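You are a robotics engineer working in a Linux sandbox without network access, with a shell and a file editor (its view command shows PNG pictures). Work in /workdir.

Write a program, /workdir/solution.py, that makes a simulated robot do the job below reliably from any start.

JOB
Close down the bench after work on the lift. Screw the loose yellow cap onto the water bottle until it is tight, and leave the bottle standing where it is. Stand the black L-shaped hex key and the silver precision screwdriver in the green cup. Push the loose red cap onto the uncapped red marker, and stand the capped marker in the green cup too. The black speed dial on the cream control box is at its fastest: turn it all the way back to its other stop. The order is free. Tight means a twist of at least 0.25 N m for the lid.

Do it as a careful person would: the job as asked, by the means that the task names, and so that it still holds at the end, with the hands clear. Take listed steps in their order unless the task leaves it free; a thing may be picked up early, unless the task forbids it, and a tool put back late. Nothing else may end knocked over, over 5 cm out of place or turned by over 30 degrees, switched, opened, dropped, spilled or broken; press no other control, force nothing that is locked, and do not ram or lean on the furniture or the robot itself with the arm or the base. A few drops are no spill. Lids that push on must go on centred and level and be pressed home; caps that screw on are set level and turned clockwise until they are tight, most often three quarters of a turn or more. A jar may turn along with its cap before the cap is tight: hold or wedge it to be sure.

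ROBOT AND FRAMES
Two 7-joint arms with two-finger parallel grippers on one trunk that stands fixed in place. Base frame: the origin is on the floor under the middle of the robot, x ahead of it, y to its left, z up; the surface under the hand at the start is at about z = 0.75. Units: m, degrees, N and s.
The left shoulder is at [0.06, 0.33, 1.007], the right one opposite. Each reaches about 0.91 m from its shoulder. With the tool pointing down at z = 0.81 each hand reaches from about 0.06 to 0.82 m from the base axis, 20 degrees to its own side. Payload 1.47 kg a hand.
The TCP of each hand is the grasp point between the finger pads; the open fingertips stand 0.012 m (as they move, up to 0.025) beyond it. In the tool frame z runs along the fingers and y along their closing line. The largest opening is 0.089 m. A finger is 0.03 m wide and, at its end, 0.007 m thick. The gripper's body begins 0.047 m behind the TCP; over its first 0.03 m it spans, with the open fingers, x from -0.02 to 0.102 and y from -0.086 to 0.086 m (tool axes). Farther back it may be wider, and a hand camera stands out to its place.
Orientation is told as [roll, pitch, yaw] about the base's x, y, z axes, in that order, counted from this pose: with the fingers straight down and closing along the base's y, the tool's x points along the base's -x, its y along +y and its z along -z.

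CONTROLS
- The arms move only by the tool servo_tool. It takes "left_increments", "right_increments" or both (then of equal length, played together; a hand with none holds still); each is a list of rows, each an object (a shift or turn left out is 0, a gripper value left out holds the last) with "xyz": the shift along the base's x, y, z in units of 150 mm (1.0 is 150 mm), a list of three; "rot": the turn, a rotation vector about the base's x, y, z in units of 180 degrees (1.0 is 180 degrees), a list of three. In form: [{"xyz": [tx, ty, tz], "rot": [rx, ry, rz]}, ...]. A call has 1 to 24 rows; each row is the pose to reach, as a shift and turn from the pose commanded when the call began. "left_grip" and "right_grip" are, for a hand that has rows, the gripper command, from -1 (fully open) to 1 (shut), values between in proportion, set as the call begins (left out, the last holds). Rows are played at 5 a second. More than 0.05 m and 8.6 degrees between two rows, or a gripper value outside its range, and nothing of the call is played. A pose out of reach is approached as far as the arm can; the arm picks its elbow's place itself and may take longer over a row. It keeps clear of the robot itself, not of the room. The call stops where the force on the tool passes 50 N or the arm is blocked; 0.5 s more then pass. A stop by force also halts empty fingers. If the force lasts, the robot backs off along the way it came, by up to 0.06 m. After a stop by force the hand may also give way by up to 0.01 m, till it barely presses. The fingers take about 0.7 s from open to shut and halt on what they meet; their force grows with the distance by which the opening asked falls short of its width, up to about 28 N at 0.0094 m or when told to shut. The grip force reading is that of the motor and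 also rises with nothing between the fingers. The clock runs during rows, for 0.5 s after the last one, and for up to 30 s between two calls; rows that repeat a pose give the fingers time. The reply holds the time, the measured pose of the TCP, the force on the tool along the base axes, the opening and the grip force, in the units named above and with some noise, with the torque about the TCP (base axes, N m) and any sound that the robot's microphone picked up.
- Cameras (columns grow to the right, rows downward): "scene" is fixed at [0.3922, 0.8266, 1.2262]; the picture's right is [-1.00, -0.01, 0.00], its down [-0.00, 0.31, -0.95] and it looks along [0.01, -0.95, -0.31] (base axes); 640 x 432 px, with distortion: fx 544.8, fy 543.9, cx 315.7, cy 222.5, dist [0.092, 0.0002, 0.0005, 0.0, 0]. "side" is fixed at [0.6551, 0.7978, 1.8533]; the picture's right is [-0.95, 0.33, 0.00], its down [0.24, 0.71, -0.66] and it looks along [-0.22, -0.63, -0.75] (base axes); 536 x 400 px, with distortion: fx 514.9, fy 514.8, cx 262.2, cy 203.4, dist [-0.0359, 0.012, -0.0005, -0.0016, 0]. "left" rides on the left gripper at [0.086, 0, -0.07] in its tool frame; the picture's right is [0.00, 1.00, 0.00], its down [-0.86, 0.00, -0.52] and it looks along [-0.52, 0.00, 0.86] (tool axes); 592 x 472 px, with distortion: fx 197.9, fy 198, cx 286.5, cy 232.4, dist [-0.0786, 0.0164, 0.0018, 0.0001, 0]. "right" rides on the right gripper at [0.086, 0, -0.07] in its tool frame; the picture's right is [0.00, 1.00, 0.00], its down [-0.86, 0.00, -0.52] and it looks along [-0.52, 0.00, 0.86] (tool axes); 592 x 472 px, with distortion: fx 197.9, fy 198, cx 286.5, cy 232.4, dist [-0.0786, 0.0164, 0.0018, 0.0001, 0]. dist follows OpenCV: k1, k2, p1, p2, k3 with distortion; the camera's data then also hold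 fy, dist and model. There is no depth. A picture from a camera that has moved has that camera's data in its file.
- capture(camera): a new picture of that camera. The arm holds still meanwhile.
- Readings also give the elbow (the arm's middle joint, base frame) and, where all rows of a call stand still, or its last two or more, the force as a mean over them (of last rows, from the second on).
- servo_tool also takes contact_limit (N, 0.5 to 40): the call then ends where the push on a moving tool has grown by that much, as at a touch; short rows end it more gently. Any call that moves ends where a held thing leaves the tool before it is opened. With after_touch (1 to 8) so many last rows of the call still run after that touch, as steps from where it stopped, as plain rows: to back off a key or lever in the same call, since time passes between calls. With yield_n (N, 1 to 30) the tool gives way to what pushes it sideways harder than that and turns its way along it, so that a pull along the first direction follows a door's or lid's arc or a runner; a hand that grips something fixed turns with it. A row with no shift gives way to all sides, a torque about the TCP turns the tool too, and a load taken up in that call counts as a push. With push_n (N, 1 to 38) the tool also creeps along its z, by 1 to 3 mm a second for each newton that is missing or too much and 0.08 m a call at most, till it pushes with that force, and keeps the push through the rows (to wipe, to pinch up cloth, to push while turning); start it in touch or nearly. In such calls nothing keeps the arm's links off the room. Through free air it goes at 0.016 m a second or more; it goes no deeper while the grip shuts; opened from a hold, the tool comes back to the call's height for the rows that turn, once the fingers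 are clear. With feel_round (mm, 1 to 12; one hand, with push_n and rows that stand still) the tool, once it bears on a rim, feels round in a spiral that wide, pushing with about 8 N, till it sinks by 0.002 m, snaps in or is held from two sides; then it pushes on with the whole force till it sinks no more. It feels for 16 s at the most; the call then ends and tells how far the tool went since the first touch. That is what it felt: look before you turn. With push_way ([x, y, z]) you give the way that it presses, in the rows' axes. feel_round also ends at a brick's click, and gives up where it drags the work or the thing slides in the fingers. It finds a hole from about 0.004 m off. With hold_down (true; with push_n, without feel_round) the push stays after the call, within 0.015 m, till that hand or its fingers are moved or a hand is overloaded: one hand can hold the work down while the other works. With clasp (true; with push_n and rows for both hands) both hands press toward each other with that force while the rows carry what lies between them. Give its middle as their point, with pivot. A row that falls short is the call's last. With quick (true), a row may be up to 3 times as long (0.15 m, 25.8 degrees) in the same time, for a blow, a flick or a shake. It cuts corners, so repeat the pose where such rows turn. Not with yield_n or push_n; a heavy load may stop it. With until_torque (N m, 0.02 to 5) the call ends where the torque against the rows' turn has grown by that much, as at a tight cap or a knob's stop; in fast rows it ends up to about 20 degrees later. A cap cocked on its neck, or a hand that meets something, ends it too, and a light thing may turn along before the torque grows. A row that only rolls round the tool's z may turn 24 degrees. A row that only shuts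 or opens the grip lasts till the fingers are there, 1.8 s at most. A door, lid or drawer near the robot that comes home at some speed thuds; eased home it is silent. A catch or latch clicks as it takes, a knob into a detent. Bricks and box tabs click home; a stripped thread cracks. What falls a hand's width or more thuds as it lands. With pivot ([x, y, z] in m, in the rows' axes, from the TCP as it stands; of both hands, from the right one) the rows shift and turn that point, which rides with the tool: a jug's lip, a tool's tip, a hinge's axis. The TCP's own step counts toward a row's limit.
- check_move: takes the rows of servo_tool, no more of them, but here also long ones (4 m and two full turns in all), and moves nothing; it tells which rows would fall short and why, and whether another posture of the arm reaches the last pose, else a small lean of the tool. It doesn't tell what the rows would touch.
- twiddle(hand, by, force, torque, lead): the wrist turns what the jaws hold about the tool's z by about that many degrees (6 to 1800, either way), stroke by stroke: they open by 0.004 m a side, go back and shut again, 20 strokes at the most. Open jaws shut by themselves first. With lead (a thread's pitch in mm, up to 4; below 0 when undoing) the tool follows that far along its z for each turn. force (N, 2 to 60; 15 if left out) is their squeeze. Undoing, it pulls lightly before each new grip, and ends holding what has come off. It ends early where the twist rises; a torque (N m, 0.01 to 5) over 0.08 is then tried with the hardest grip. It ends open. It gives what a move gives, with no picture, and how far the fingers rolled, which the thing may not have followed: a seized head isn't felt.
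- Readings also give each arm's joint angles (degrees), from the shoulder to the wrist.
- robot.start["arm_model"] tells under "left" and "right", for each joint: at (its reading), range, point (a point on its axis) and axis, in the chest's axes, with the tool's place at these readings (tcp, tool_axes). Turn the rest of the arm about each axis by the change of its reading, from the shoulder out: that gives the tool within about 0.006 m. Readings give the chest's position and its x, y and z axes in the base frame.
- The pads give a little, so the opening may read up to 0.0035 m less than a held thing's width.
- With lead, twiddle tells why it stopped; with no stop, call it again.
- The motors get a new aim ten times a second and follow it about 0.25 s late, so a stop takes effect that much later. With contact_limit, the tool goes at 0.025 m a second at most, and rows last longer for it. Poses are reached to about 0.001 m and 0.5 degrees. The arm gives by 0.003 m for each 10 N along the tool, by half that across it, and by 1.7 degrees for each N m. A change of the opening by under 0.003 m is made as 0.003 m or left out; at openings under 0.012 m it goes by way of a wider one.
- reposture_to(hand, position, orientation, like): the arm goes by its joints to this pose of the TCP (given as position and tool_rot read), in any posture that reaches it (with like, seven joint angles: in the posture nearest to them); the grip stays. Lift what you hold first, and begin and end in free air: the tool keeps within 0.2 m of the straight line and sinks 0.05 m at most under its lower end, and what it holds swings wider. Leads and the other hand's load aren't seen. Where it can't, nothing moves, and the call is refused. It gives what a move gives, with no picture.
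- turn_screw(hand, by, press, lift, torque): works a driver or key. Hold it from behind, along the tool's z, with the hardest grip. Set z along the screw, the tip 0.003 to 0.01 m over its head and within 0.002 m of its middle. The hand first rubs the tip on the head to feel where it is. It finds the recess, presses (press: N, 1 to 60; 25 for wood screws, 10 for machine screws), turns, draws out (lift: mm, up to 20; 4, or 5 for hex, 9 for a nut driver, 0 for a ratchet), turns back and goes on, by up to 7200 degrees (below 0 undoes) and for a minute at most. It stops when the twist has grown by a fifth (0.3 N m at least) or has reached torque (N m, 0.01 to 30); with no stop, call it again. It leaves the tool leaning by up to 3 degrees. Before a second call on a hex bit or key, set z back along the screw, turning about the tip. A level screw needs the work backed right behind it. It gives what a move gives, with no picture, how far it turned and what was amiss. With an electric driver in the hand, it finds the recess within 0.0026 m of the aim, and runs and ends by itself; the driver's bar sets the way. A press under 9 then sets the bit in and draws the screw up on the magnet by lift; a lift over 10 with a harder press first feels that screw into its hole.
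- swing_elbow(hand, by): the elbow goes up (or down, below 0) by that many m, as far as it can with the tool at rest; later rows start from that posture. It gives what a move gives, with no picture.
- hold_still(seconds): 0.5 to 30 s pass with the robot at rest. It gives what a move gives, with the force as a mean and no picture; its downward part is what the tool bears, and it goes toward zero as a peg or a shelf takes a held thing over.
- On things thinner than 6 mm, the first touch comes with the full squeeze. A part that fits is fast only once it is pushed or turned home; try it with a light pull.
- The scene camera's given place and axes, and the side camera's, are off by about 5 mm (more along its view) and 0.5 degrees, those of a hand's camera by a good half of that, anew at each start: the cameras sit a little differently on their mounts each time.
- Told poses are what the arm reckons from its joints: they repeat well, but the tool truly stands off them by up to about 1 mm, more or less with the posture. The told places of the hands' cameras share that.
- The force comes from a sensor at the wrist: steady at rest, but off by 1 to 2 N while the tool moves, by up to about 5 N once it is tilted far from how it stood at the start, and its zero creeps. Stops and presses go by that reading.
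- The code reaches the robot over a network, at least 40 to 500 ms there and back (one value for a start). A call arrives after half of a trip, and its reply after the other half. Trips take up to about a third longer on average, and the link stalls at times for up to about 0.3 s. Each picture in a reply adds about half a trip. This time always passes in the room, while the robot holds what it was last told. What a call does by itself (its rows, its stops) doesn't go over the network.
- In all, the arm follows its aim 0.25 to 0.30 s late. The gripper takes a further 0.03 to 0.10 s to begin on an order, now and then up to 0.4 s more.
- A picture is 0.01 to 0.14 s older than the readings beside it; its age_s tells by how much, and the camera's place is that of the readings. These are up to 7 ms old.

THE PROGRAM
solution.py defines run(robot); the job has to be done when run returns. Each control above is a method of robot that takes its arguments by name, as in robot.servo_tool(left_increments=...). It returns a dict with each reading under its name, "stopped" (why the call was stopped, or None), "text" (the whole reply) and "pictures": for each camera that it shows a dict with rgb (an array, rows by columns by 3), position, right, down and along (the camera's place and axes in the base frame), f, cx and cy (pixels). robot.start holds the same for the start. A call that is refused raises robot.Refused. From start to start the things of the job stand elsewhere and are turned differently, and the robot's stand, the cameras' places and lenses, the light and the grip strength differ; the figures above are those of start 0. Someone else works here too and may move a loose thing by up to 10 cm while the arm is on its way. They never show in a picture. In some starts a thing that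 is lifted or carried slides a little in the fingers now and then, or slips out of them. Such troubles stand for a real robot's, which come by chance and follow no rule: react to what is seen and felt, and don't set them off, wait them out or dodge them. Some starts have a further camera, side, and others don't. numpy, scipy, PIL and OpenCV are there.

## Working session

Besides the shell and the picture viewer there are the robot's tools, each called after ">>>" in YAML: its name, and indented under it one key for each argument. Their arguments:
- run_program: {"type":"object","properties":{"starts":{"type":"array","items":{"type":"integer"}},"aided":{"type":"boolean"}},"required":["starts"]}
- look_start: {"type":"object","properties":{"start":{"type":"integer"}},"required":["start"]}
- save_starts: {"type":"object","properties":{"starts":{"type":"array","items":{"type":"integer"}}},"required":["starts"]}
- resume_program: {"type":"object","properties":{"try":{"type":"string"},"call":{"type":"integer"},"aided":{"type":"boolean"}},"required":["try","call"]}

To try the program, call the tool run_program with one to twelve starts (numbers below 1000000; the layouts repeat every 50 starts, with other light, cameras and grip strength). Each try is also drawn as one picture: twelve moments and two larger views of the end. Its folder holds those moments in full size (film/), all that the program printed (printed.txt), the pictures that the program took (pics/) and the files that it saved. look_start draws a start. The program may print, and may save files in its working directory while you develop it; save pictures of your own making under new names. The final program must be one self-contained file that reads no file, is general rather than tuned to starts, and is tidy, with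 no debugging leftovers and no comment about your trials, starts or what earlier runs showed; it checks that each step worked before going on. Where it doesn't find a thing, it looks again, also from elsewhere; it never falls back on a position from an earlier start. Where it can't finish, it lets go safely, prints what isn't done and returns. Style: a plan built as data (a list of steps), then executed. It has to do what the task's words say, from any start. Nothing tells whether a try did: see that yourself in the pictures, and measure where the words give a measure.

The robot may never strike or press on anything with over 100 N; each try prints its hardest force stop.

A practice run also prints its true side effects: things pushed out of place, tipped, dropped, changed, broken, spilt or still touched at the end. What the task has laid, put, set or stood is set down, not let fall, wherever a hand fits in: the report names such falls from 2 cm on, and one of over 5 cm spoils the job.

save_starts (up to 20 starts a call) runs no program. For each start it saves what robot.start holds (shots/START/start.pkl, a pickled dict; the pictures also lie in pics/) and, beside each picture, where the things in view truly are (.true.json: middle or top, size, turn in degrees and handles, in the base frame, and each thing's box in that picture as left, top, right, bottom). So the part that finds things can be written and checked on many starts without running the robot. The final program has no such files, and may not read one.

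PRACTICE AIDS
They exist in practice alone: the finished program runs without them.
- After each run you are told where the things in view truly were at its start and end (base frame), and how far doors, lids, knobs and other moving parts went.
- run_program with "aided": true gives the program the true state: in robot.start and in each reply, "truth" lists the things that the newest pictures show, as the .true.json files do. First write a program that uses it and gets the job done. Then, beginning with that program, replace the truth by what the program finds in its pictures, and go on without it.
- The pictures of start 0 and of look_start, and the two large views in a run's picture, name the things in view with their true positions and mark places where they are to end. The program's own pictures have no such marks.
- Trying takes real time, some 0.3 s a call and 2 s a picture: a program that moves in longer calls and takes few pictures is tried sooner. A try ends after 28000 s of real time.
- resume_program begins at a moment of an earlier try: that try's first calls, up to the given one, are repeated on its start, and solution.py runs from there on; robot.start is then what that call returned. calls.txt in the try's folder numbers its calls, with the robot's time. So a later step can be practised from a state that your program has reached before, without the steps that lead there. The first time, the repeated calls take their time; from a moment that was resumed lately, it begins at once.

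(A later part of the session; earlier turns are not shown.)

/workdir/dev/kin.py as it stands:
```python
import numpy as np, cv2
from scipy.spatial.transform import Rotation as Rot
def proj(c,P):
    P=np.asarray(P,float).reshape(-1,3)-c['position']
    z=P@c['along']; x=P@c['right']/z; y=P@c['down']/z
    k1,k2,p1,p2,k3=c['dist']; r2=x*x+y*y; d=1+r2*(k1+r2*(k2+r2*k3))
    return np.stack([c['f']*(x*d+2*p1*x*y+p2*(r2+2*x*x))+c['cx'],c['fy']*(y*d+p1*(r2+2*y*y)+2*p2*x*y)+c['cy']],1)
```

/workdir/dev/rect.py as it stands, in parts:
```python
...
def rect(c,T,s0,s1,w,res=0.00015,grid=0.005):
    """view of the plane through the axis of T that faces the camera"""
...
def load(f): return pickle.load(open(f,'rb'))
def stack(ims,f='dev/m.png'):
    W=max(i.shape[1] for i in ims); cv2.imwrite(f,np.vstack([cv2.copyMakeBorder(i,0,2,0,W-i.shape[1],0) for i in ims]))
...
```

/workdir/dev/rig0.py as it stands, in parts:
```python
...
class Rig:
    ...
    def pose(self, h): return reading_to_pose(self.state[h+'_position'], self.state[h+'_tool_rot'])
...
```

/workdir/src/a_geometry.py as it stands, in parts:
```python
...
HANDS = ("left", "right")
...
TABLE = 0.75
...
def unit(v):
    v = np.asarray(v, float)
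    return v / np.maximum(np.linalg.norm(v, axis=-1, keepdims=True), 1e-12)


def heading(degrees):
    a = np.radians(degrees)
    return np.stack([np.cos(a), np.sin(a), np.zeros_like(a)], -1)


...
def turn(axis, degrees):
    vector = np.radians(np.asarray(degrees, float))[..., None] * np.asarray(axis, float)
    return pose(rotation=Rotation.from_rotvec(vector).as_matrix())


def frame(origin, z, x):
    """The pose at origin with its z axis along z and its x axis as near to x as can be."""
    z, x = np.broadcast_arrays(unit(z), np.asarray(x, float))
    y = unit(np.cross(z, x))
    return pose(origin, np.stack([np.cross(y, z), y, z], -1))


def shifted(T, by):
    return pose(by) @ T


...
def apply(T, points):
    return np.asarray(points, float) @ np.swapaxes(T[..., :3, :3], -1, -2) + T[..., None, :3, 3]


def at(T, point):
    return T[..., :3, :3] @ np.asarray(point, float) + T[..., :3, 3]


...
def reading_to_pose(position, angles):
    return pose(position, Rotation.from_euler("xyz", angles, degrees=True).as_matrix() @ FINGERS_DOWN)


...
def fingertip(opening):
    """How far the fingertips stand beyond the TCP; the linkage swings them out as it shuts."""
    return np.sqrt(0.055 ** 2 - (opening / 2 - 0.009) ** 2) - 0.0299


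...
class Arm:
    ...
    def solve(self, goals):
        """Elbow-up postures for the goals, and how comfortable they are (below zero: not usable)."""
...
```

View /workdir/dev/m.png

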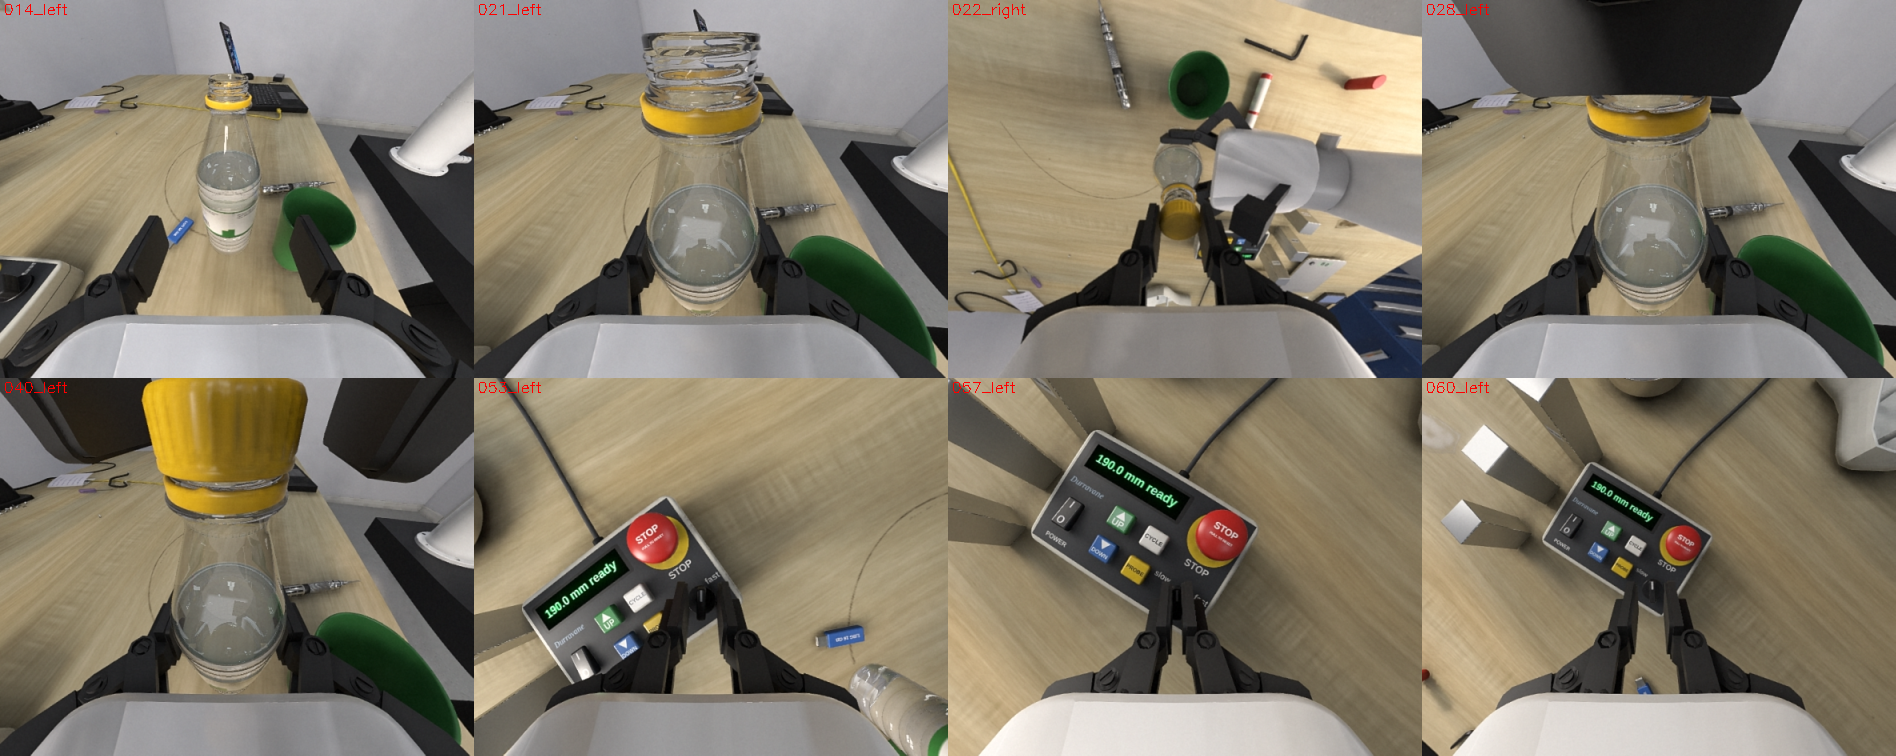

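```bash
cd /workdir; cat > dev/t3.py <<'E'
exec(open('dev/rect.py').read())
import glob
for f in ['shots/0/start.pkl']+sorted(glob.glob('runs/009_start0/*.pkl'))[::2]:
    s=load(f)
    for h,c in s['pictures'].items():
        if h not in HANDS: continue
        T=reading_to_pose(s[h+'_position'],s[h+'_tool_rot']); R=T[:3,:3]
        print(f[-8:],h,(R.T@(c['position']-T[:3,3])).round(4),(R.T@c['along']).round(4),(R.T@c['right']).round(4),s[h+'_tool_rot'],c['age_s'])
ims=[]
for i in (0,9,21):
    c=load(f'shots/{i}/start.pkl')['pictures']['left']; im=c['rgb'][255:365,130:230,::-1]
    ims.append(cv2.resize((255*(im/255.)**0.5).astype(np.uint8),None,fx=5,fy=5,interpolation=cv2.INTER_CUBIC))
stack([np.hstack(ims)])
E
python3 dev/t3.py
```

```text
tart.pkl right [ 0.0866 -0.0005 -0.0703] [-0.516  -0.0016  0.8566] [-0.0013  1.      0.001 ] [0.2, -0.1, -0.2] 0.028
tart.pkl left [ 0.0864  0.0007 -0.0697] [-5.158e-01 -6.000e-04  8.567e-01] [-0.0012  1.      0.    ] [0.0, 0.0, 0.0] 0.045
0/b0.pkl left [ 0.0855 -0.     -0.0707] [-5.171e-01  7.000e-04  8.558e-01] [ 4.e-04  1.e+00 -4.e-04] [0.4, 75.2, 100.3] 0.045
0/b2.pkl left [ 0.0859 -0.0002 -0.0708] [-0.5168  0.0011  0.8562] [ 1.3e-03  1.0e+00 -5.0e-04] [0.0, 75.2, 100.4] 0.037
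0/b4.pkl left [ 0.0858 -0.0002 -0.0708] [-0.5167  0.0018  0.8562] [ 2.e-04  1.e+00 -2.e-03] [0.3, 75.0, 100.7] 0.039
/b60.pkl left [ 0.0858 -0.0001 -0.0707] [-5.166e-01  6.000e-04  8.563e-01] [ 9.0000e-04  1.0001e+00 -1.0000e-04] [0.4, 74.9, 100.7] 0.044
/b62.pkl left [ 0.0857 -0.0001 -0.0703] [-0.5176  0.001   0.8555] [-0.      0.9999 -0.0011] [1.0, 74.9, 101.4] 0.03
0/b7.pkl left [ 0.086   0.     -0.0708] [-0.5165  0.0016  0.8563] [ 7.0e-04  1.0e+00 -1.3e-03] [0.1, 74.9, 99.9] 0.037
0/d1.pkl left [ 0.0859 -0.0006 -0.0701] [-0.5168  0.0011  0.8561] [ 4.0e-04  1.0e+00 -1.1e-03] [-0.6, 30.0, 150.7] 0.029
0/d3.pkl left [ 0.0873 -0.0005 -0.0697] [-5.178e-01 -3.000e-04  8.556e-01] [-4.e-04  1.e+00 -0.e+00] [-0.8, 30.1, -136.1] 0.024
```

View /workdir/dev/m.png

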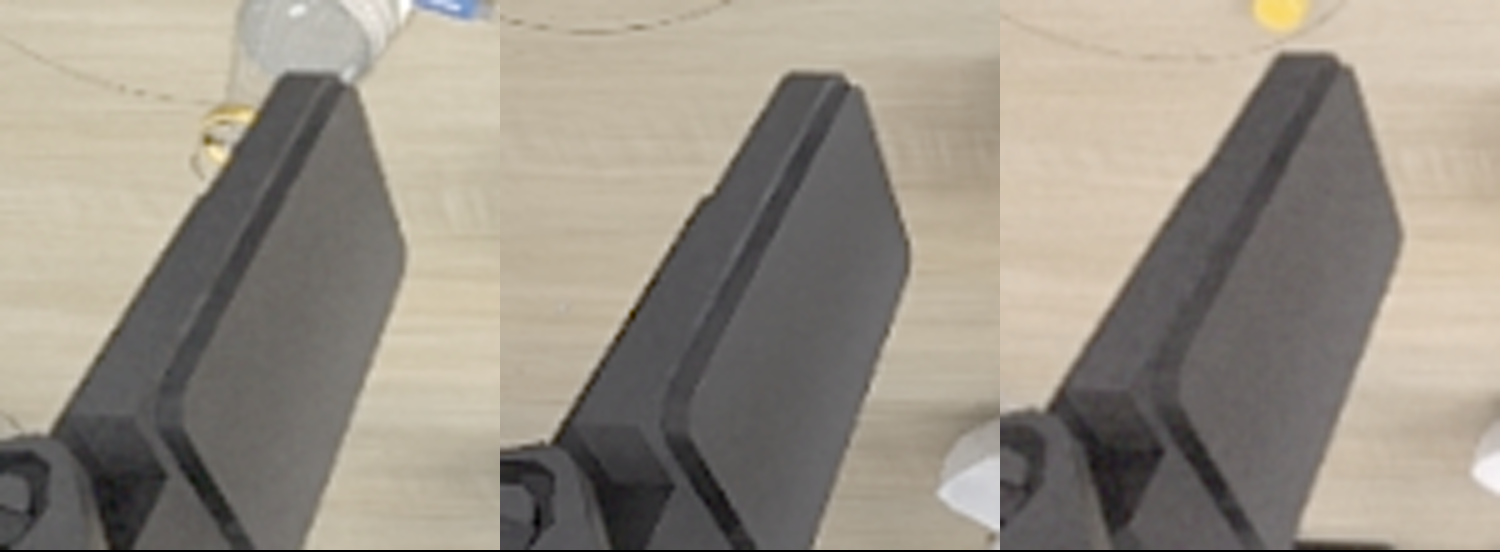

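```bash
cd /workdir; cat > dev/cal.py <<'E'
exec(open('dev/rect.py').read())
def lens(c,P):
    x,y=P[...,0]/P[...,2],P[...,1]/P[...,2]; k1,k2,p1,p2,k3=c['dist']; r2=x*x+y*y; d=1+r2*(k1+r2*(k2+r2*k3))
    return np.stack([c['f']*(x*d+2*p1*x*y+p2*(r2+2*x*x))+c['cx'],c['fy']*(y*d+p1*(r2+2*y*y)+2*p2*x*y)+c['cy']],-1)
def sample(im,uv): return ndimage.map_coordinates(im,[uv[...,1],uv[...,0]],order=1,mode='nearest')
# edge: start, end, outward  (x, y beyond pad, z from tip)
EDGES=np.array([[(0.009,0,0),(-0.009,0,0),(0,-1,1)],[(-0.015,0,-0.006),(-0.015,0,-0.028),(-1,-1,0)],
 [(0.016,0.006,-0.004),(0.016,0.006,-0.010),(0,1,0)],[(0.016,0.0065,-0.017),(0.016,0.0065,-0.032),(0,1,0)],[(0.014,0.003,0),(0.014,0.005,0),(0,0,1)]],float)
def pts(w,E):
    t=np.linspace(0,1,8)[None,:,None]; P=E[:,None,0]*(1-t)+E[:,None,1]*t+[0,w/2,fingertip(w)]
    D=np.broadcast_to(unit(E[:,1]-E[:,0])[:,None],P.shape); O=np.broadcast_to(E[:,None,2],P.shape)
    m=np.array([1,-1,1]); return [np.concatenate([a,a*m]).reshape(-1,3) for a in(P,D,O)]
def calib(c,T,w,E,rot=True):
    C=np.linalg.inv(T)@pose(c['position'],np.stack([c['right'],c['down'],c['along']],1))
    P,D,O=pts(w,E); L=c['rgb'].astype(np.float32).mean(2)
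    def pr(v,Q): 
        M=pose(C[:3,3]+v[:3],Rotation.from_rotvec(v[3:]).as_matrix()@C[:3,:3]); return lens(c,apply(np.linalg.inv(M),Q))
    v=np.zeros(6); uv=pr(v,P); d=unit(pr(v,P+1e-4*D)-uv); n=d[:,::-1]*[1,-1]; n*=np.sign(np.sum(n*(pr(v,P+1e-4*O)-uv),1))[:,None]
    g=np.array(list(itertools.product(np.arange(-0.008,0.0081,0.001),repeat=3)))
    U=lens(c,(P[None]-C[:3,3]-g[:,None])@C[:3,:3]); S=np.sqrt(L)
    v[:3]=g[np.argmax((sample(S,U+1.5*n)-sample(S,U-1.5*n)).sum(1))]
    for it in range(2):
        uv=pr(v,P); o=np.arange(-3,3.01,0.25); prof=sample(L,uv[:,None]+o[None,:,None]*n[:,None])
        lo,hi=prof[:,:3].mean(1),prof[:,-3:].mean(1); ok=hi-lo>30
        off=-3+0.25*(np.clip((hi[:,None]-prof)/np.maximum(hi-lo,1)[:,None],0,1).sum(1)-0.5)
        tg=uv+off[:,None]*n
        f=lambda v:np.r_[np.sum((pr(v,P)-tg)*n,1)*ok/0.3,v[:3]/0.003,v[3:]/(0.005 if rot else 1e-5)]
        v=least_squares(f,v,loss='soft_l1',x_scale=1e-3).x
    res=np.where(ok,np.sum((tg-pr(v,P))*n,1),np.nan)
    return v+np.r_[C[:3,3]-[0.086,0,-0.07],0,0,0],res.reshape(2,len(E),8)
if __name__=='__main__':
    V=[];Rs=[]
    for i in range(30):
        s=load(f'shots/{i}/start.pkl')
        for h in HANDS:
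            v,r=calib(s['pictures'][h],reading_to_pose(s[h+'_position'],s[h+'_tool_rot']),s[h+'_opening'],EDGES,rot=False); V.append(v);Rs.append(r)
    V=np.array(V);Rs=np.array(Rs); np.set_printoptions(precision=2,suppress=True,linewidth=150)
    print(V.mean(0)*1e3,V.std(0)*1e3,np.abs(V).max(0)*1e3); print(np.nanmedian(Rs,(0,1))); print(np.nanstd(Rs,(0,1,3))); print(V[:2]*1e3)
E
python3 dev/cal.py
```

```text
[-1.41  0.5   1.9  -0.    0.   -0.  ] [2.03 1.78 2.72 0.   0.   0.  ] [6.26 4.68 9.77 0.   0.   0.  ]
[[ 0.13  0.14  0.12  0.1   0.09  0.09  0.06  0.07]
 [ 0.29  0.29  0.3   0.37  0.37  0.38  0.43  0.4 ]
 [-0.06 -0.02 -0.03 -0.04 -0.05 -0.02 -0.02 -0.01]
 [-0.91  0.36  0.69  0.73  0.77  0.76  0.88  0.88]
 [-0.11 -0.06 -0.07 -0.07 -0.07 -0.08 -0.11 -0.1 ]]
[0.3  0.27 0.19 0.72 0.37]
[[-4.17  0.41  5.71 -0.    0.    0.  ]
 [-1.63 -1.49  1.97 -0.    0.    0.  ]]
```

```bash
cd /workdir; cat > dev/cal2.py <<'E'
__name__='x'; exec(open('dev/cal.py').read())
import glob
np.set_printoptions(precision=2,suppress=True,linewidth=150)
S=[(s['pictures'][h],reading_to_pose(s[h+'_position'],s[h+'_tool_rot']),s[h+'_opening']) for s in (load(f'shots/{i}/start.pkl') for i in range(30)) for h in HANDS]
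def run(E):
    o=[calib(*a,E,rot=False) for a in S]; V=np.array([a[0] for a in o]); return V,np.array([a[1] for a in o])
E=np.array([[(0.009,0.0006,0),(-0.009,0.0006,0),(0,-1,1)],[(-0.015,0.0006,-0.006),(-0.015,0.0006,-0.028),(-1,-1,0)],
 [(0.016,0.0068,-0.004),(0.016,0.0068,-0.010),(0,1,0)],[(0.016,0.0078,-0.021),(0.016,0.0078,-0.032),(0,1,0)],[(0.014,0.0036,0),(0.014,0.0056,0),(0,0,1)]],float)
V,Rs=run(E); print(V.mean(0)*1e3,V.std(0)*1e3); print(np.nanmedian(Rs,(0,1))); print(V[:2]*1e3)
# independent check: epipolar fit of the mount on start 0
sift=cv2.SIFT_create(contrastThreshold=0.015)
for h in HANDS:
    F=[]
    for f in ['shots/0/start.pkl']+glob.glob('runs/00[3-9]_start0/*.pkl'):
        s=load(f)
        if h not in s['pictures'] or h+'_position' not in s: continue
        c=s['pictures'][h]; T=reading_to_pose(s[h+'_position'],s[h+'_tool_rot'])
        m=np.ones(c['rgb'].shape[:2],np.uint8); m[250:]=0
        k,d=sift.detectAndCompute(cv2.cvtColor(c['rgb'],cv2.COLOR_RGB2GRAY),m)
        K=np.array([[c['f'],0,c['cx']],[0,c['fy'],c['cy']],[0,0,1]])
        p=cv2.undistortPointsIter(np.array([a.pt for a in k])[:,None],K,np.array(c['dist']),None,None,(3,30,1e-6))[:,0]
        F.append((T,unit(np.c_[p,np.ones(len(p))]),d))
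    c,T,_=S[0 if h=='left' else 1]; C=np.linalg.inv(T)@pose(c['position'],np.stack([c['right'],c['down'],c['along']],1)); C[:3,3]=[0.086,0,-0.07]
    M=[]
    for a,b in itertools.combinations(F,2):
        if np.linalg.norm((a[0]@C-b[0]@C)[:3,3])<0.04: continue
        mm=[m for m,n in cv2.BFMatcher().knnMatch(a[2],b[2],k=2) if m.distance<0.7*n.distance]
        if len(mm)>8: M.append((a[0],b[0],a[1][[m.queryIdx for m in mm][:40]],b[1][[m.trainIdx for m in mm][:40]]))
    def f(v):
        Cm=pose(C[:3,3]+v[:3],Rotation.from_rotvec(v[3:]).as_matrix()@C[:3,:3]); r=[]
        for A,B,p,q in M:
            A=A@Cm;B=B@Cm;p=p@A[:3,:3].T;q=q@B[:3,:3].T;t=unit(B[:3,3]-A[:3,3])
            r.append(np.sum(np.cross(p,q)*t,1)/np.hypot(np.linalg.norm(np.cross(t,p),axis=1),np.linalg.norm(np.cross(t,q),axis=1))*198)
        return np.concatenate(r)
    o=least_squares(f,np.zeros(6),loss='cauchy',f_scale=0.7,x_scale=1e-3)
    print(h,len(F),len(M),o.x*1e3,np.median(np.abs(o.fun)),np.median(np.abs(f(np.zeros(6)))), 'equivalent shift at the fingers',(o.x[:3]+np.cross(o.x[3:],[-0.086,0,0.075]))*1e3)
E
python3 dev/cal2.py
```

```text
[-0.19  0.51  0.63 -0.   -0.    0.  ] [2.01 1.77 2.74 0.   0.   0.  ]
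[[-0.04  0.01 -0.02 -0.06 -0.04 -0.07 -0.07 -0.08]
 [ 0.38  0.39  0.42  0.44  0.47  0.5   0.52  0.52]
 [ 0.09  0.11  0.1   0.11  0.11  0.13  0.11  0.13]
 [ 0.    0.01  0.03  0.04  0.04  0.04  0.06  0.09]
 [ 0.01  0.01  0.01  0.03  0.05  0.03  0.03  0.03]]
[[-2.92  0.37  4.47 -0.   -0.    0.  ]
 [-0.46 -1.47  0.71 -0.   -0.    0.  ]]
left 24 110 [-3.5   2.1   4.51  4.27  6.39  3.42] 45.891171151662746 46.584642266700165 equivalent shift at the fingers [-3.02  1.49  5.06]
right 22 103 [13.56  0.22  3.42  1.28  0.06 -7.49] 0.6138698567984249 0.662135214359327 equivalent shift at the fingers [13.56  0.77  3.43]
```

```bash
cd /workdir; cat > src/b_shapes.py <<'E'


# ---------------------------------------------------------------- what the things look like

@dataclass
class Part:
    """A convex piece of a thing: its colour cue, the points of its outline and points all over it."""
    cue: str
    outline: np.ndarray
    body: np.ndarray


def drum(cue, low, high, radius, top_radius=None, place=np.eye(4)):
    top_radius = radius if top_radius is None else top_radius
    sides = 24 if radius < 0.02 else 40
    rings = np.linspace((low, radius), (high, top_radius), 2 + int((high - low) / 0.006))
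    circle = heading(np.arange(sides) * 360.0 / sides)
    wall = circle * rings[:, None, 1:] + Z * rings[:, None, :1]
    core = np.concatenate([wall[:, ::2] * (k, k, 1) for k in (0.3, 0.65, 1.0)], 1)
    return Part(cue, apply(place, wall[[0, -1]].reshape(-1, 3)), apply(place, core.reshape(-1, 3)))


def block(cue, xs, ys, zs):
    lattice = [np.linspace(a, b, 2 + int((b - a) / 0.007)) for a, b in (xs, ys, zs)]
    return Part(cue, np.array(list(itertools.product(xs, ys, zs))), np.array(list(itertools.product(*lattice))))


@dataclass
class Shape:
    """A thing in its own frame, z along its axis. Parts without a cue are solid but are not compared."""
    parts: list
    rests: list             # its poses on the bench at the origin, each with the height to search at
    spins: int = 1          # how many headings to try for each
    least_match: float = 0.5

    def __post_init__(self):
        self.outline = np.concatenate([part.outline for part in self.parts])
        self.body = np.concatenate([part.body for part in self.parts])
        self.middle = (self.outline.min(0) + self.outline.max(0)) / 2
        self.cues = sorted({part.cue for part in self.parts} - {"", "clear"})


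def upright(height):
    return pose((0, 0, TABLE)), TABLE + height


def lying(radius, side=Y):
    return frame((0, 0, TABLE + radius), X, side), TABLE + radius


CUP_HEIGHT, CUP_FLOOR, CUP_FOOT, CUP_RIM = 0.1, 0.003, 0.027, 0.0365
BOTTLE_RADIUS, BOTTLE_HEIGHT = 0.032, 0.213
LID_RADIUS, LID_HEIGHT = 0.016, 0.013
PEN_RADIUS, BARREL_END, NECK_END, MARKER_LENGTH, CAP_LENGTH = 0.009, 0.089, 0.108, 0.118, 0.046
KEY_LENGTH, KEY_ARM, KEY_RADIUS = 0.0925, 0.0335, 0.0028
DRIVER_LENGTH = 0.166
PANEL, DIAL_TOP, DIAL_SWING = 0.046, 0.0645, 35.0

BARREL = [drum("red", 0.0, 0.009, PEN_RADIUS), drum("pale", 0.009, 0.059, PEN_RADIUS),
          drum("red", 0.059, 0.064, PEN_RADIUS), drum("pale", 0.064, BARREL_END, PEN_RADIUS)]
NIB = [drum("red", BARREL_END, NECK_END, 0.006), drum("red", NECK_END, MARKER_LENGTH, 0.0018)]

SHAPES = {
    "cup": Shape([drum("green", 0.0, CUP_HEIGHT, CUP_FOOT, CUP_RIM)], [upright(0.09)], least_match=0.6),
    "bottle": Shape([drum("", 0.0, 0.135, BOTTLE_RADIUS), drum("", 0.135, 0.187, BOTTLE_RADIUS, 0.013),
                     drum("label", 0.058, 0.122, BOTTLE_RADIUS), drum("yellow", 0.1965, 0.2015, 0.016),
                     drum("clear", 0.2015, BOTTLE_HEIGHT + 0.004, 0.0135)], [upright(0.199)], least_match=0.4),
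    "box": Shape([block("", (-0.018, 0.103), (-0.028, 0.148), (0.0, PANEL)),
                  drum("", PANEL, DIAL_TOP, 0.013),
                  block("", (-0.001, 0.027), (0.113, 0.128), (PANEL, 0.056)),
                  block("yellow", (-0.007, 0.0145), (0.032, 0.0535), (PANEL, 0.0515)),
                  block("blue", (-0.007, 0.0145), (0.0653, 0.0868), (PANEL, 0.0515)),
                  block("green", (0.0215, 0.043), (0.0653, 0.0868), (PANEL, 0.0515)),
                  drum("yellow", PANEL, PANEL + 0.001, 0.023, place=pose((0.0595, 0, 0))),
                  drum("red", PANEL, 0.07, 0.008, place=pose((0.0595, 0, 0))),
                  drum("red", 0.069, 0.079, 0.0185, 0.017, place=pose((0.0595, 0, 0)))],
                 [upright(0.05)], 36, least_match=0.4),
    "lid": Shape([drum("yellow", 0.0, LID_HEIGHT, LID_RADIUS)], [upright(0.009)], least_match=0.55),
    "cap": Shape([drum("red", 0.0, CAP_LENGTH, PEN_RADIUS)], [upright(0.035), lying(PEN_RADIUS)], 24),
    "marker": Shape(BARREL + NIB, [lying(PEN_RADIUS)], 48, least_match=0.45),
    "capped marker": Shape(BARREL + [drum("red", BARREL_END, BARREL_END + CAP_LENGTH, PEN_RADIUS)],
                           [lying(PEN_RADIUS)], 48, least_match=0.45),
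    "key": Shape([drum("steel", 0.003, KEY_LENGTH, KEY_RADIUS),
                  drum("steel", 0.003, KEY_ARM, KEY_RADIUS, place=turn(Y, 90.0))],
                 [lying(KEY_RADIUS), lying(KEY_RADIUS, -Y)], 72, least_match=0.45),
    "screwdriver": Shape([drum("steel", 0.0, 0.107, 0.0085), drum("steel", 0.107, 0.138, 0.0085, 0.003),
                          drum("steel", 0.138, DRIVER_LENGTH, 0.0012)], [lying(0.0088)], 48),
}
E
cat > src/c_vision.py <<'E'


# ---------------------------------------------------------------- pictures

BENCH = (0.2, 0.92, -0.62, 0.62)        # the part of the bench that is searched: x from, to, y from, to


def ramp(value, zero, one):
    return np.clip((value - zero) / (one - zero), 0.0, 1.0).astype(np.float32)


def through_lens(picture, points):
    """Pixels of points that are given in the camera's own axes."""
    depth = np.maximum(points[..., 2], 0.005)
    x, y = np.clip(points[..., 0] / depth, -3, 3), np.clip(points[..., 1] / depth, -3, 3)
    k1, k2, p1, p2, k3 = picture.get("dist", np.zeros(5))
    r2 = x * x + y * y
    radial = 1 + r2 * (k1 + r2 * (k2 + r2 * k3))
    u = x * radial + 2 * p1 * x * y + p2 * (r2 + 2 * x * x)
    v = y * radial + p1 * (r2 + 2 * y * y) + 2 * p2 * x * y
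    return np.stack([picture["f"] * u + picture["cx"], picture.get("fy", picture["f"]) * v + picture["cy"]], -1)


def told_camera(picture):
    return frame(picture["position"], picture["along"], picture["right"])


def sample(image, pixels):
    return ndimage.map_coordinates(image, [pixels[..., 1], pixels[..., 0]], order=1)


def paint(canvas, pixels, value):
    hull = cv2.convexHull(np.round(np.clip(pixels, -4000, 4000) * 16).astype(np.int32))
    cv2.fillConvexPoly(canvas, hull, value, shift=4)


# Edges of a finger's outline: from, to (x, y outward of the pad, z from the tip) and which way is outside.
FINGER_EDGES = np.array([[(0.009, 0.0007, 0), (-0.009, 0.0007, 0), (0, -1, 1)],
                         [(-0.0157, 0.0007, -0.006), (-0.0157, 0.0007, -0.028), (-1, -1, 0)],
                         [(0.016, 0.007, -0.004), (0.016, 0.007, -0.010), (0, 1, 0)],
                         [(0.016, 0.008, -0.021), (0.016, 0.008, -0.032), (0, 1, 0)],
                         [(0.014, 0.0037, 0), (0.014, 0.0057, 0), (0, 0, 1)]])


def find_mount(pictures, mount, opening):
    """Corrects a hand camera's place in the tool frame by where its pictures show the open fingers."""
    start, end, outward = np.swapaxes(FINGER_EDGES, 0, 1)
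    edge = np.linspace(start, end, 8) + (0, opening / 2, fingertip(opening))
    points, along, outward = (np.concatenate([a, a * (1, -1, 1)]).reshape(-1, 3)
                              for a in np.broadcast_arrays(edge, unit(end - start), outward))

    def pixels(shift, nudge=0.0):
        return through_lens(pictures[0], (points + nudge - mount[:3, 3] - shift[..., None, :]) @ mount[:3, :3])

    zero = np.zeros(3)
    normal = unit(pixels(zero, 1e-4 * along) - pixels(zero))[:, ::-1] * (1, -1)
    normal *= np.sign(np.sum(normal * (pixels(zero, 1e-4 * outward) - pixels(zero)), 1))[:, None]
    grey = np.max([picture["rgb"].mean(2) for picture in pictures], 0)
    shifts = np.array(list(itertools.product(np.arange(-0.01, 0.0101, 0.001), repeat=3)))
    tried = pixels(shifts)
    contrast = sample(np.sqrt(grey), tried + 1.5 * normal) - sample(np.sqrt(grey), tried - 1.5 * normal)
    shift = shifts[contrast.sum(1).argmax()]
    across = np.arange(-3, 3.01, 0.25)
    for _ in range(2):
        profile = sample(grey, pixels(shift)[:, None] + across[:, None] * normal[:, None])
        dark, light = profile[:, :3].mean(1, keepdims=True), profile[:, -3:].mean(1, keepdims=True)
        covered = np.clip((light - profile) / np.maximum(light - dark, 1), 0, 1).sum(1, keepdims=True)
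        found = pixels(shift) + (across[0] + 0.25 * (covered - 0.5)) * normal
        sharp = (light - dark)[:, 0] > 30
        shift = least_squares(lambda s: np.r_[np.sum((pixels(s) - found) * normal, 1) * sharp / 0.3, s / 0.004],
                              shift, loss="soft_l1", x_scale=1e-3).x
    return shifted(mount, shift)


def gripper_outlines(opening):
    """Convex pieces, in the tool frame, that cover what the hand hides from its own camera."""
    tip, half = fingertip(opening), opening / 2
    sections = [[(0.0, tip), (0.0085, tip), (0.0085, tip - 0.04), (0.0, tip - 0.04)],
                [(0.008, tip - 0.011), (0.0125, tip - 0.011), (0.0125, tip - 0.04), (0.008, tip - 0.04)],
                [(-0.003, tip - 0.04), (0.015, tip - 0.036), (0.043, tip - 0.06), (0.06 - half, -0.09),
                 (0.01 - half, -0.055)]]
    pieces = [np.array([(x, s * (half + y), z) for x in (-width, width) for y, z in section])
              for s in (-1, 1) for section, width in zip(sections, (0.016, 0.01, 0.0155))]
    return pieces + [np.array([(x, s * 0.053, z) for s in (-1, 1) for x, z in
                               ((-0.02, -0.046), (0.023, -0.046), (0.034, -0.08), (0.04, -0.11), (-0.02, -0.11))])]


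class View:
    """One picture with its camera's pose, its colour cues and the pixels that are not hidden."""

    def __init__(self, picture, camera, wood=None):
        self.picture, self.camera, self.inverse = picture, camera, np.linalg.inv(camera)
        self.rgb = picture["rgb"].astype(np.float32)
        self.seen = np.ones(self.rgb.shape[:2], np.uint8)
        self.wood, self.maps = wood, None

    def project(self, points):
        return through_lens(self.picture, points @ self.inverse[:3, :3].T + self.inverse[:3, 3])

    def depth(self, points):
        return (points - self.camera[:3, 3]) @ self.camera[:3, 2]

    def hide(self, pieces, margin=2):
        mask = np.zeros_like(self.seen)
        for piece in pieces:
            if self.depth(piece).max() > 0.01:
                paint(mask, self.project(piece), 1)
        self.seen = self.seen & (1 - cv2.dilate(mask, np.ones((2 * margin + 1,) * 2, np.uint8)))

    def hiding(self, pieces):
        """A copy of this view in which these pieces are hidden as well."""
        view = View(self.picture, self.camera, self.wood)
        view.seen, view.maps = self.seen, self.cues()
        view.hide(pieces)
        return view

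    def at_points(self, image, points):
        """What an image of this view holds where the points are seen, and how far they are seen at all."""
        pixels = self.project(points).astype(np.float32)
        seen = cv2.remap(self.seen.astype(np.float32), pixels, None, cv2.INTER_LINEAR) * (self.depth(points) > 0.02)
        return cv2.remap(image, pixels, None, cv2.INTER_LINEAR), seen

    def wood_colour(self):
        """The hue of the bench top in this picture, or the one given if little of the bench is seen."""
        colours, seen = self.at_points(self.rgb, level_grid((0.33, 0.8, -0.45, 0.5), TABLE, 0.008))
        r, g, b = colours[seen > 0.9].T + 1
        woody = (r > g) & (g > b) & (r < 1.35 * g) & (b > 0.5 * g) & (r > 1.15 * b) & (g > 50) & (r < 252)
        if woody.sum() > 150:
            return np.array([np.median(r[woody] / g[woody]), 1.0, np.median(b[woody] / g[woody])])
        return np.array([1.1, 1.0, 0.78]) if self.wood is None else self.wood

    def cues(self):
        """For each colour cue, how surely each pixel has it."""
        if self.maps is None:
            self.wood = self.wood_colour()
            r, g, b = np.moveaxis(self.rgb / (self.wood / (1.1, 1.0, 0.78)).astype(np.float32), 2, 0)
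            cool = (b + 6) / (r + 6) / 0.71
            maps = {"red": ramp((r - g - abs(g - b)) / (r + 15), 0.08, 0.45),
                    "yellow": ramp((b + 8) / (np.minimum(r, g) + 8), 0.6, 0.34) * ramp(r / (g + 1), 0.85, 1.0),
                    "green": ramp((g - np.maximum(r, b)) / (g + 12), 0.04, 0.24),
                    "blue": ramp((b - r) / (b + 25), 0.15, 0.35) * ramp(b / (g + 1), 1.0, 1.15)}
            coloured = np.max(list(maps.values()), 0)
            grey = ramp(cool, 1.12, 1.3) * (1 - coloured)
            woody = (1 - np.maximum(grey, coloured)) * self.seen * (g > 45) + 1e-4
            light = (g + 1) / (cv2.blur(woody * (g + 1), (41, 41)) / cv2.blur(woody, (41, 41)))
            dark = np.maximum(ramp(light, 0.7, 0.4), ramp(g, 45, 25)) * (1 - coloured)
            maps["pale"] = grey * ramp(light, 0.45, 0.7)
            maps["label"] = np.maximum(grey, maps["green"])
            maps["steel"] = np.maximum(grey, dark)
            maps["clutter"] = np.maximum(maps["steel"], coloured)
            self.maps = maps
        return self.maps


def level_grid(region, height, step):
    x, y = np.meshgrid(np.arange(region[0], region[1], step), np.arange(region[2], region[3], step))
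    return np.stack([x, y, np.full_like(x, height)], -1)


def pieces_of(name, T):
    return [apply(T, part.outline) for part in SHAPES[name].parts]


# ---------------------------------------------------------------- finding things

class Patch:
    """The bit of a view round a thing, in which drawings of the thing are compared with the cues."""
    FINE = 4

    def __init__(self, view, shape, T, blur):
        self.view, self.shape, self.blur = view, shape, blur
        points = apply(T, np.concatenate([part.outline for part in shape.parts if part.cue]))
        pixels = view.project(points)
        self.step = int(np.sqrt(np.prod(np.minimum(np.ptp(pixels, axis=0), 400)) / 9000)) + 1
        margin = (3 * blur + 4) * self.step
        self.low = np.maximum(pixels.min(0) - margin, 0).astype(int)
        self.size = ((np.minimum(pixels.max(0) + margin, view.seen.shape[::-1]) - self.low) // self.step).astype(int)
        self.usable = self.size.min() > 6 and view.depth(points).min() > 0.015
        if self.usable:
            self.seen = self.cut(view.seen.astype(np.float32))
            self.seen = self.seen * (1 - self.draw(T, ["clear"])[0])
            drawn = self.draw(T, shape.cues)
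            reach = np.ones((2 * int(2 * blur + 2) + 1,) * 2, np.uint8)
            self.near = np.array([cv2.dilate((layer > 0).astype(np.uint8), reach) > 0 for layer in drawn])
            self.cues = self.smooth([self.cut(view.cues()[cue]) for cue in shape.cues])
            whole = sum(cv2.contourArea(cv2.convexHull(view.project(apply(T, part.outline)).astype(np.float32)))
                        for part in shape.parts if part.cue in shape.cues)
            self.share = min(1.0, (drawn * self.seen).sum() * self.step ** 2 / max(whole, 1.0))
            self.usable = self.share > 0.15

    def cut(self, image):
        (u, v), (w, h) = self.low, self.size * self.step
        return cv2.resize(image[v:v + h, u:u + w], tuple(self.size), interpolation=cv2.INTER_AREA)

    def smooth(self, layers):
        return np.array([cv2.GaussianBlur(layer * self.seen, (0, 0), self.blur) for layer in layers]) * self.near

    def draw(self, T, cues):
        canvas = np.zeros(self.size[::-1] * self.FINE, np.uint8)
        parts = [part for part in self.shape.parts if part.cue in cues]
        eye = at(np.linalg.inv(T), self.view.camera[:3, 3])
        for part in sorted(parts, key=lambda part: -np.linalg.norm(part.outline.mean(0) - eye)):
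            pixels = self.view.project(apply(T, part.outline))
            paint(canvas, (pixels - self.low + 0.5) * self.FINE / self.step - 0.5, cues.index(part.cue) + 1)
        return np.array([cv2.resize((canvas == k + 1).astype(np.float32), tuple(self.size),
                                    interpolation=cv2.INTER_AREA) for k in range(len(cues))])

    def misfit(self, T):
        return (self.smooth(self.draw(T, self.shape.cues)) - self.cues)[self.near]

    def match(self, T):
        """Overlap of drawing and picture over their union, averaged over the cues: 1 is perfect."""
        drawn = self.smooth(self.draw(T, self.shape.cues))
        both, either = np.minimum(drawn, self.cues).sum((1, 2)), np.maximum(drawn, self.cues).sum((1, 2))
        weight = np.sqrt(drawn.sum((1, 2)))
        return float(np.sum(weight * both / (either + 1e-6)) / (weight.sum() + 1e-6))


def patches_of(shape, T, views, blur):
    return [patch for patch in (Patch(view, shape, T, blur) for view in views) if patch.usable]


def match_of(shape, T, views):
    """How well the views show the thing at this pose, and how many views' worth of it they show."""
    patches = patches_of(shape, T, views, 0.9)
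    share = sum(patch.share for patch in patches)
    return sum(patch.share * patch.match(T) for patch in patches) / max(share, 0.4), share


def refine(shape, T, views, shifts, axes=(), about=None, blurs=(3.0, 1.6, 0.8)):
    """Fits a pose to the views; it may move along the shifts and turn round the axes (through about)."""
    about = shape.middle if about is None else about
    lever = max(np.linalg.norm(shape.outline - about, axis=1).max(), 0.02)
    twists = np.array([np.r_[v, 0, 0, 0] for v in shifts] + [np.r_[0, 0, 0, v] / lever for v in axes])

    def moved(amounts):
        twist, centre = amounts @ twists, at(T, about)
        return pose(centre + twist[:3], Rotation.from_rotvec(twist[3:]).as_matrix()) @ pose(-centre) @ T

    for blur in blurs:
        patches = patches_of(shape, T, views, blur)
        if not patches:
            break
        pixel = min(p.step * p.view.depth(at(T, shape.middle)) / p.view.picture["f"] for p in patches)

        def misfit(amounts):
            return np.concatenate([patch.misfit(moved(amounts * pixel)) for patch in patches])

        J = np.stack([misfit(0.5 * d) - misfit(-0.5 * d) for d in np.eye(len(twists))], 1)
        amounts, gram = np.zeros(len(twists)), J.T @ J + 0.02 * np.eye(len(twists))
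        for _ in range(6):
            step = -np.linalg.solve(gram, J.T @ misfit(amounts))
            amounts += step * min(1.0, 2 * blur / max(np.abs(step).max(), 1e-9))
            if np.abs(step).max() < 0.05 * blur:
                break
        T = moved(amounts * pixel)
    return T


def guesses(shape, rest, height, views, region, count):
    """Likely poses in the region, from a plan of the cues that is searched with plans of the thing."""
    step = 0.0025
    grid = level_grid(region, height, step)
    parts = [part for part in shape.parts if part.cue in shape.cues
             and abs(apply(rest, part.outline)[:, 2] - height).min() < 0.025]
    plans = {}
    for cue in {part.cue for part in parts}:
        values, seen = np.swapaxes([view.at_points(view.cues()[cue], grid) for view in views], 0, 1)
        plans[cue] = cv2.GaussianBlur((values * seen).sum(0) / np.maximum(seen.sum(0), 0.7), (0, 0), 0.8)
    centred = shifted(rest, -at(rest, shape.middle) * (1, 1, 0))
    half = int(np.linalg.norm(apply(centred, shape.outline)[:, :2], axis=1).max() / step) + 5
    symmetric = np.ptp(apply(rest, shape.outline)[:, :2], axis=0).std() < 0.002
    poses = turn(Z, np.linspace(0, 360, 1 if symmetric else shape.spins, endpoint=False)) @ centred
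    scores = np.zeros((len(poses),) + grid.shape[:2], np.float32)
    for score, T in zip(scores, poses):
        for cue, plan in plans.items():
            inside = np.zeros((2 * half + 1,) * 2, np.uint8)
            for part in parts:
                if part.cue == cue:
                    paint(inside, apply(T, part.outline)[:, :2] / step + half, 1)
            around = cv2.dilate(inside, np.ones((7, 7), np.uint8)) - cv2.dilate(inside, np.ones((3, 3), np.uint8))
            kernel = (inside / inside.sum() - around / around.sum()).astype(np.float32)
            score += cv2.filter2D(plan, -1, kernel, borderType=cv2.BORDER_CONSTANT) / len(plans)
    best, found = scores.max(0), []
    while len(found) < count and best.max() > 0.08:
        row, column = np.unravel_index(best.argmax(), best.shape)
        found.append(shifted(poses[scores[:, row, column].argmax()], grid[row, column] * (1, 1, 0)))
        cv2.circle(best, (int(column), int(row)), 12, 0.0, -1)
    return found


def settle_on_bench(shape, T, views):
    flat = np.ptp(apply(T, shape.outline)[:, :2], axis=0).max() > 2.2 * np.linalg.norm(shape.outline[0, :2])
    return refine(shape, T, views, (X, Y), (Z,) if shape.spins > 1 and flat else ())


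def search(name, views, region=BENCH, count=3):
    """The pose at which the thing rests in the region and how well it matches; None if it is not there."""
    shape, fits = SHAPES[name], []
    for rest, height in shape.rests:
        for T in guesses(shape, rest, height, views, region, count):
            T = settle_on_bench(shape, T, views)
            fits.append((T, match_of(shape, T, views)[0]))
    T, match = max(fits, key=lambda fit: fit[1], default=(None, 0.0))
    return (T if match >= shape.least_match else None), match
E
cat > dev/ev.py <<'E'
import sys,pickle,json,glob,time
exec(''.join(open(f).read() for f in sorted(glob.glob('src/[abc]_*.py'))))
def load(f): return pickle.load(open(f,'rb'))
def hand_view(s,h,mount):
    T=reading_to_pose(s[h+'_position'],s[h+'_tool_rot']); v=View(s['pictures'][h],T@mount)
    v.hide([apply(T,p) for p in gripper_outlines(s[h+'_opening'])]); return v
def mount_of(s,h):
    T=reading_to_pose(s[h+'_position'],s[h+'_tool_rot']); c=s['pictures'][h]
    return find_mount([c],np.linalg.inv(T)@told_camera(c),s[h+'_opening'])
def truth_of(i):
    th={}
    for f in glob.glob(f'shots/{i}/pics/*.true.json'):
        for t in json.load(open(f))['things']: th[t['name']]=t
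    th['lid']={'centre':list(np.array(th['marker cap']['centre'])+[0.28,-0.361,0]),'yaw':0}
    return th
NAMES={'cup':'plastic cup','bottle':'water bottle','box':'speed dial','lid':'lid','marker':'permanent marker','cap':'marker cap','screwdriver':'precision screwdriver','key':'hex key'}
def cue_image(v):
    m=v.cues(); im=np.zeros(v.rgb.shape,np.float32)
    for k,c in(('steel',(110,110,110)),('pale',(145,145,145)),('red',(0,0,255)),('yellow',(0,255,255)),('green',(0,200,0)),('blue',(255,60,0))): im+=m[k][...,None]*np.array(c)
    im[v.seen==0]=im[v.seen==0]*0.5+(80,0,80); return im.clip(0,255).astype(np.uint8)
E
cat > dev/t4.py <<'E'
exec(open('dev/ev.py').read())
ims=[]
for i in(3,9,15,21,6,24):
    s=load(f'shots/{i}/start.pkl'); v=hand_view(s,'left',mount_of(s,'left')); ims.append(cue_image(v)[70:420]); print(v.wood)
cv2.imwrite('dev/m.png',np.vstack([np.hstack(ims[:3]),np.hstack(ims[3:])]))
E
python3 dev/t4.py
```

```text
[1.12993538 1.         0.80703551]
[1.09990132 1.         0.82239968]
[1.11473608 1.         0.76961517]
[1.13704348 1.         0.82957596]
[1.0947119  1.         0.82028484]
[1.0691148  1.         0.82693756]
```

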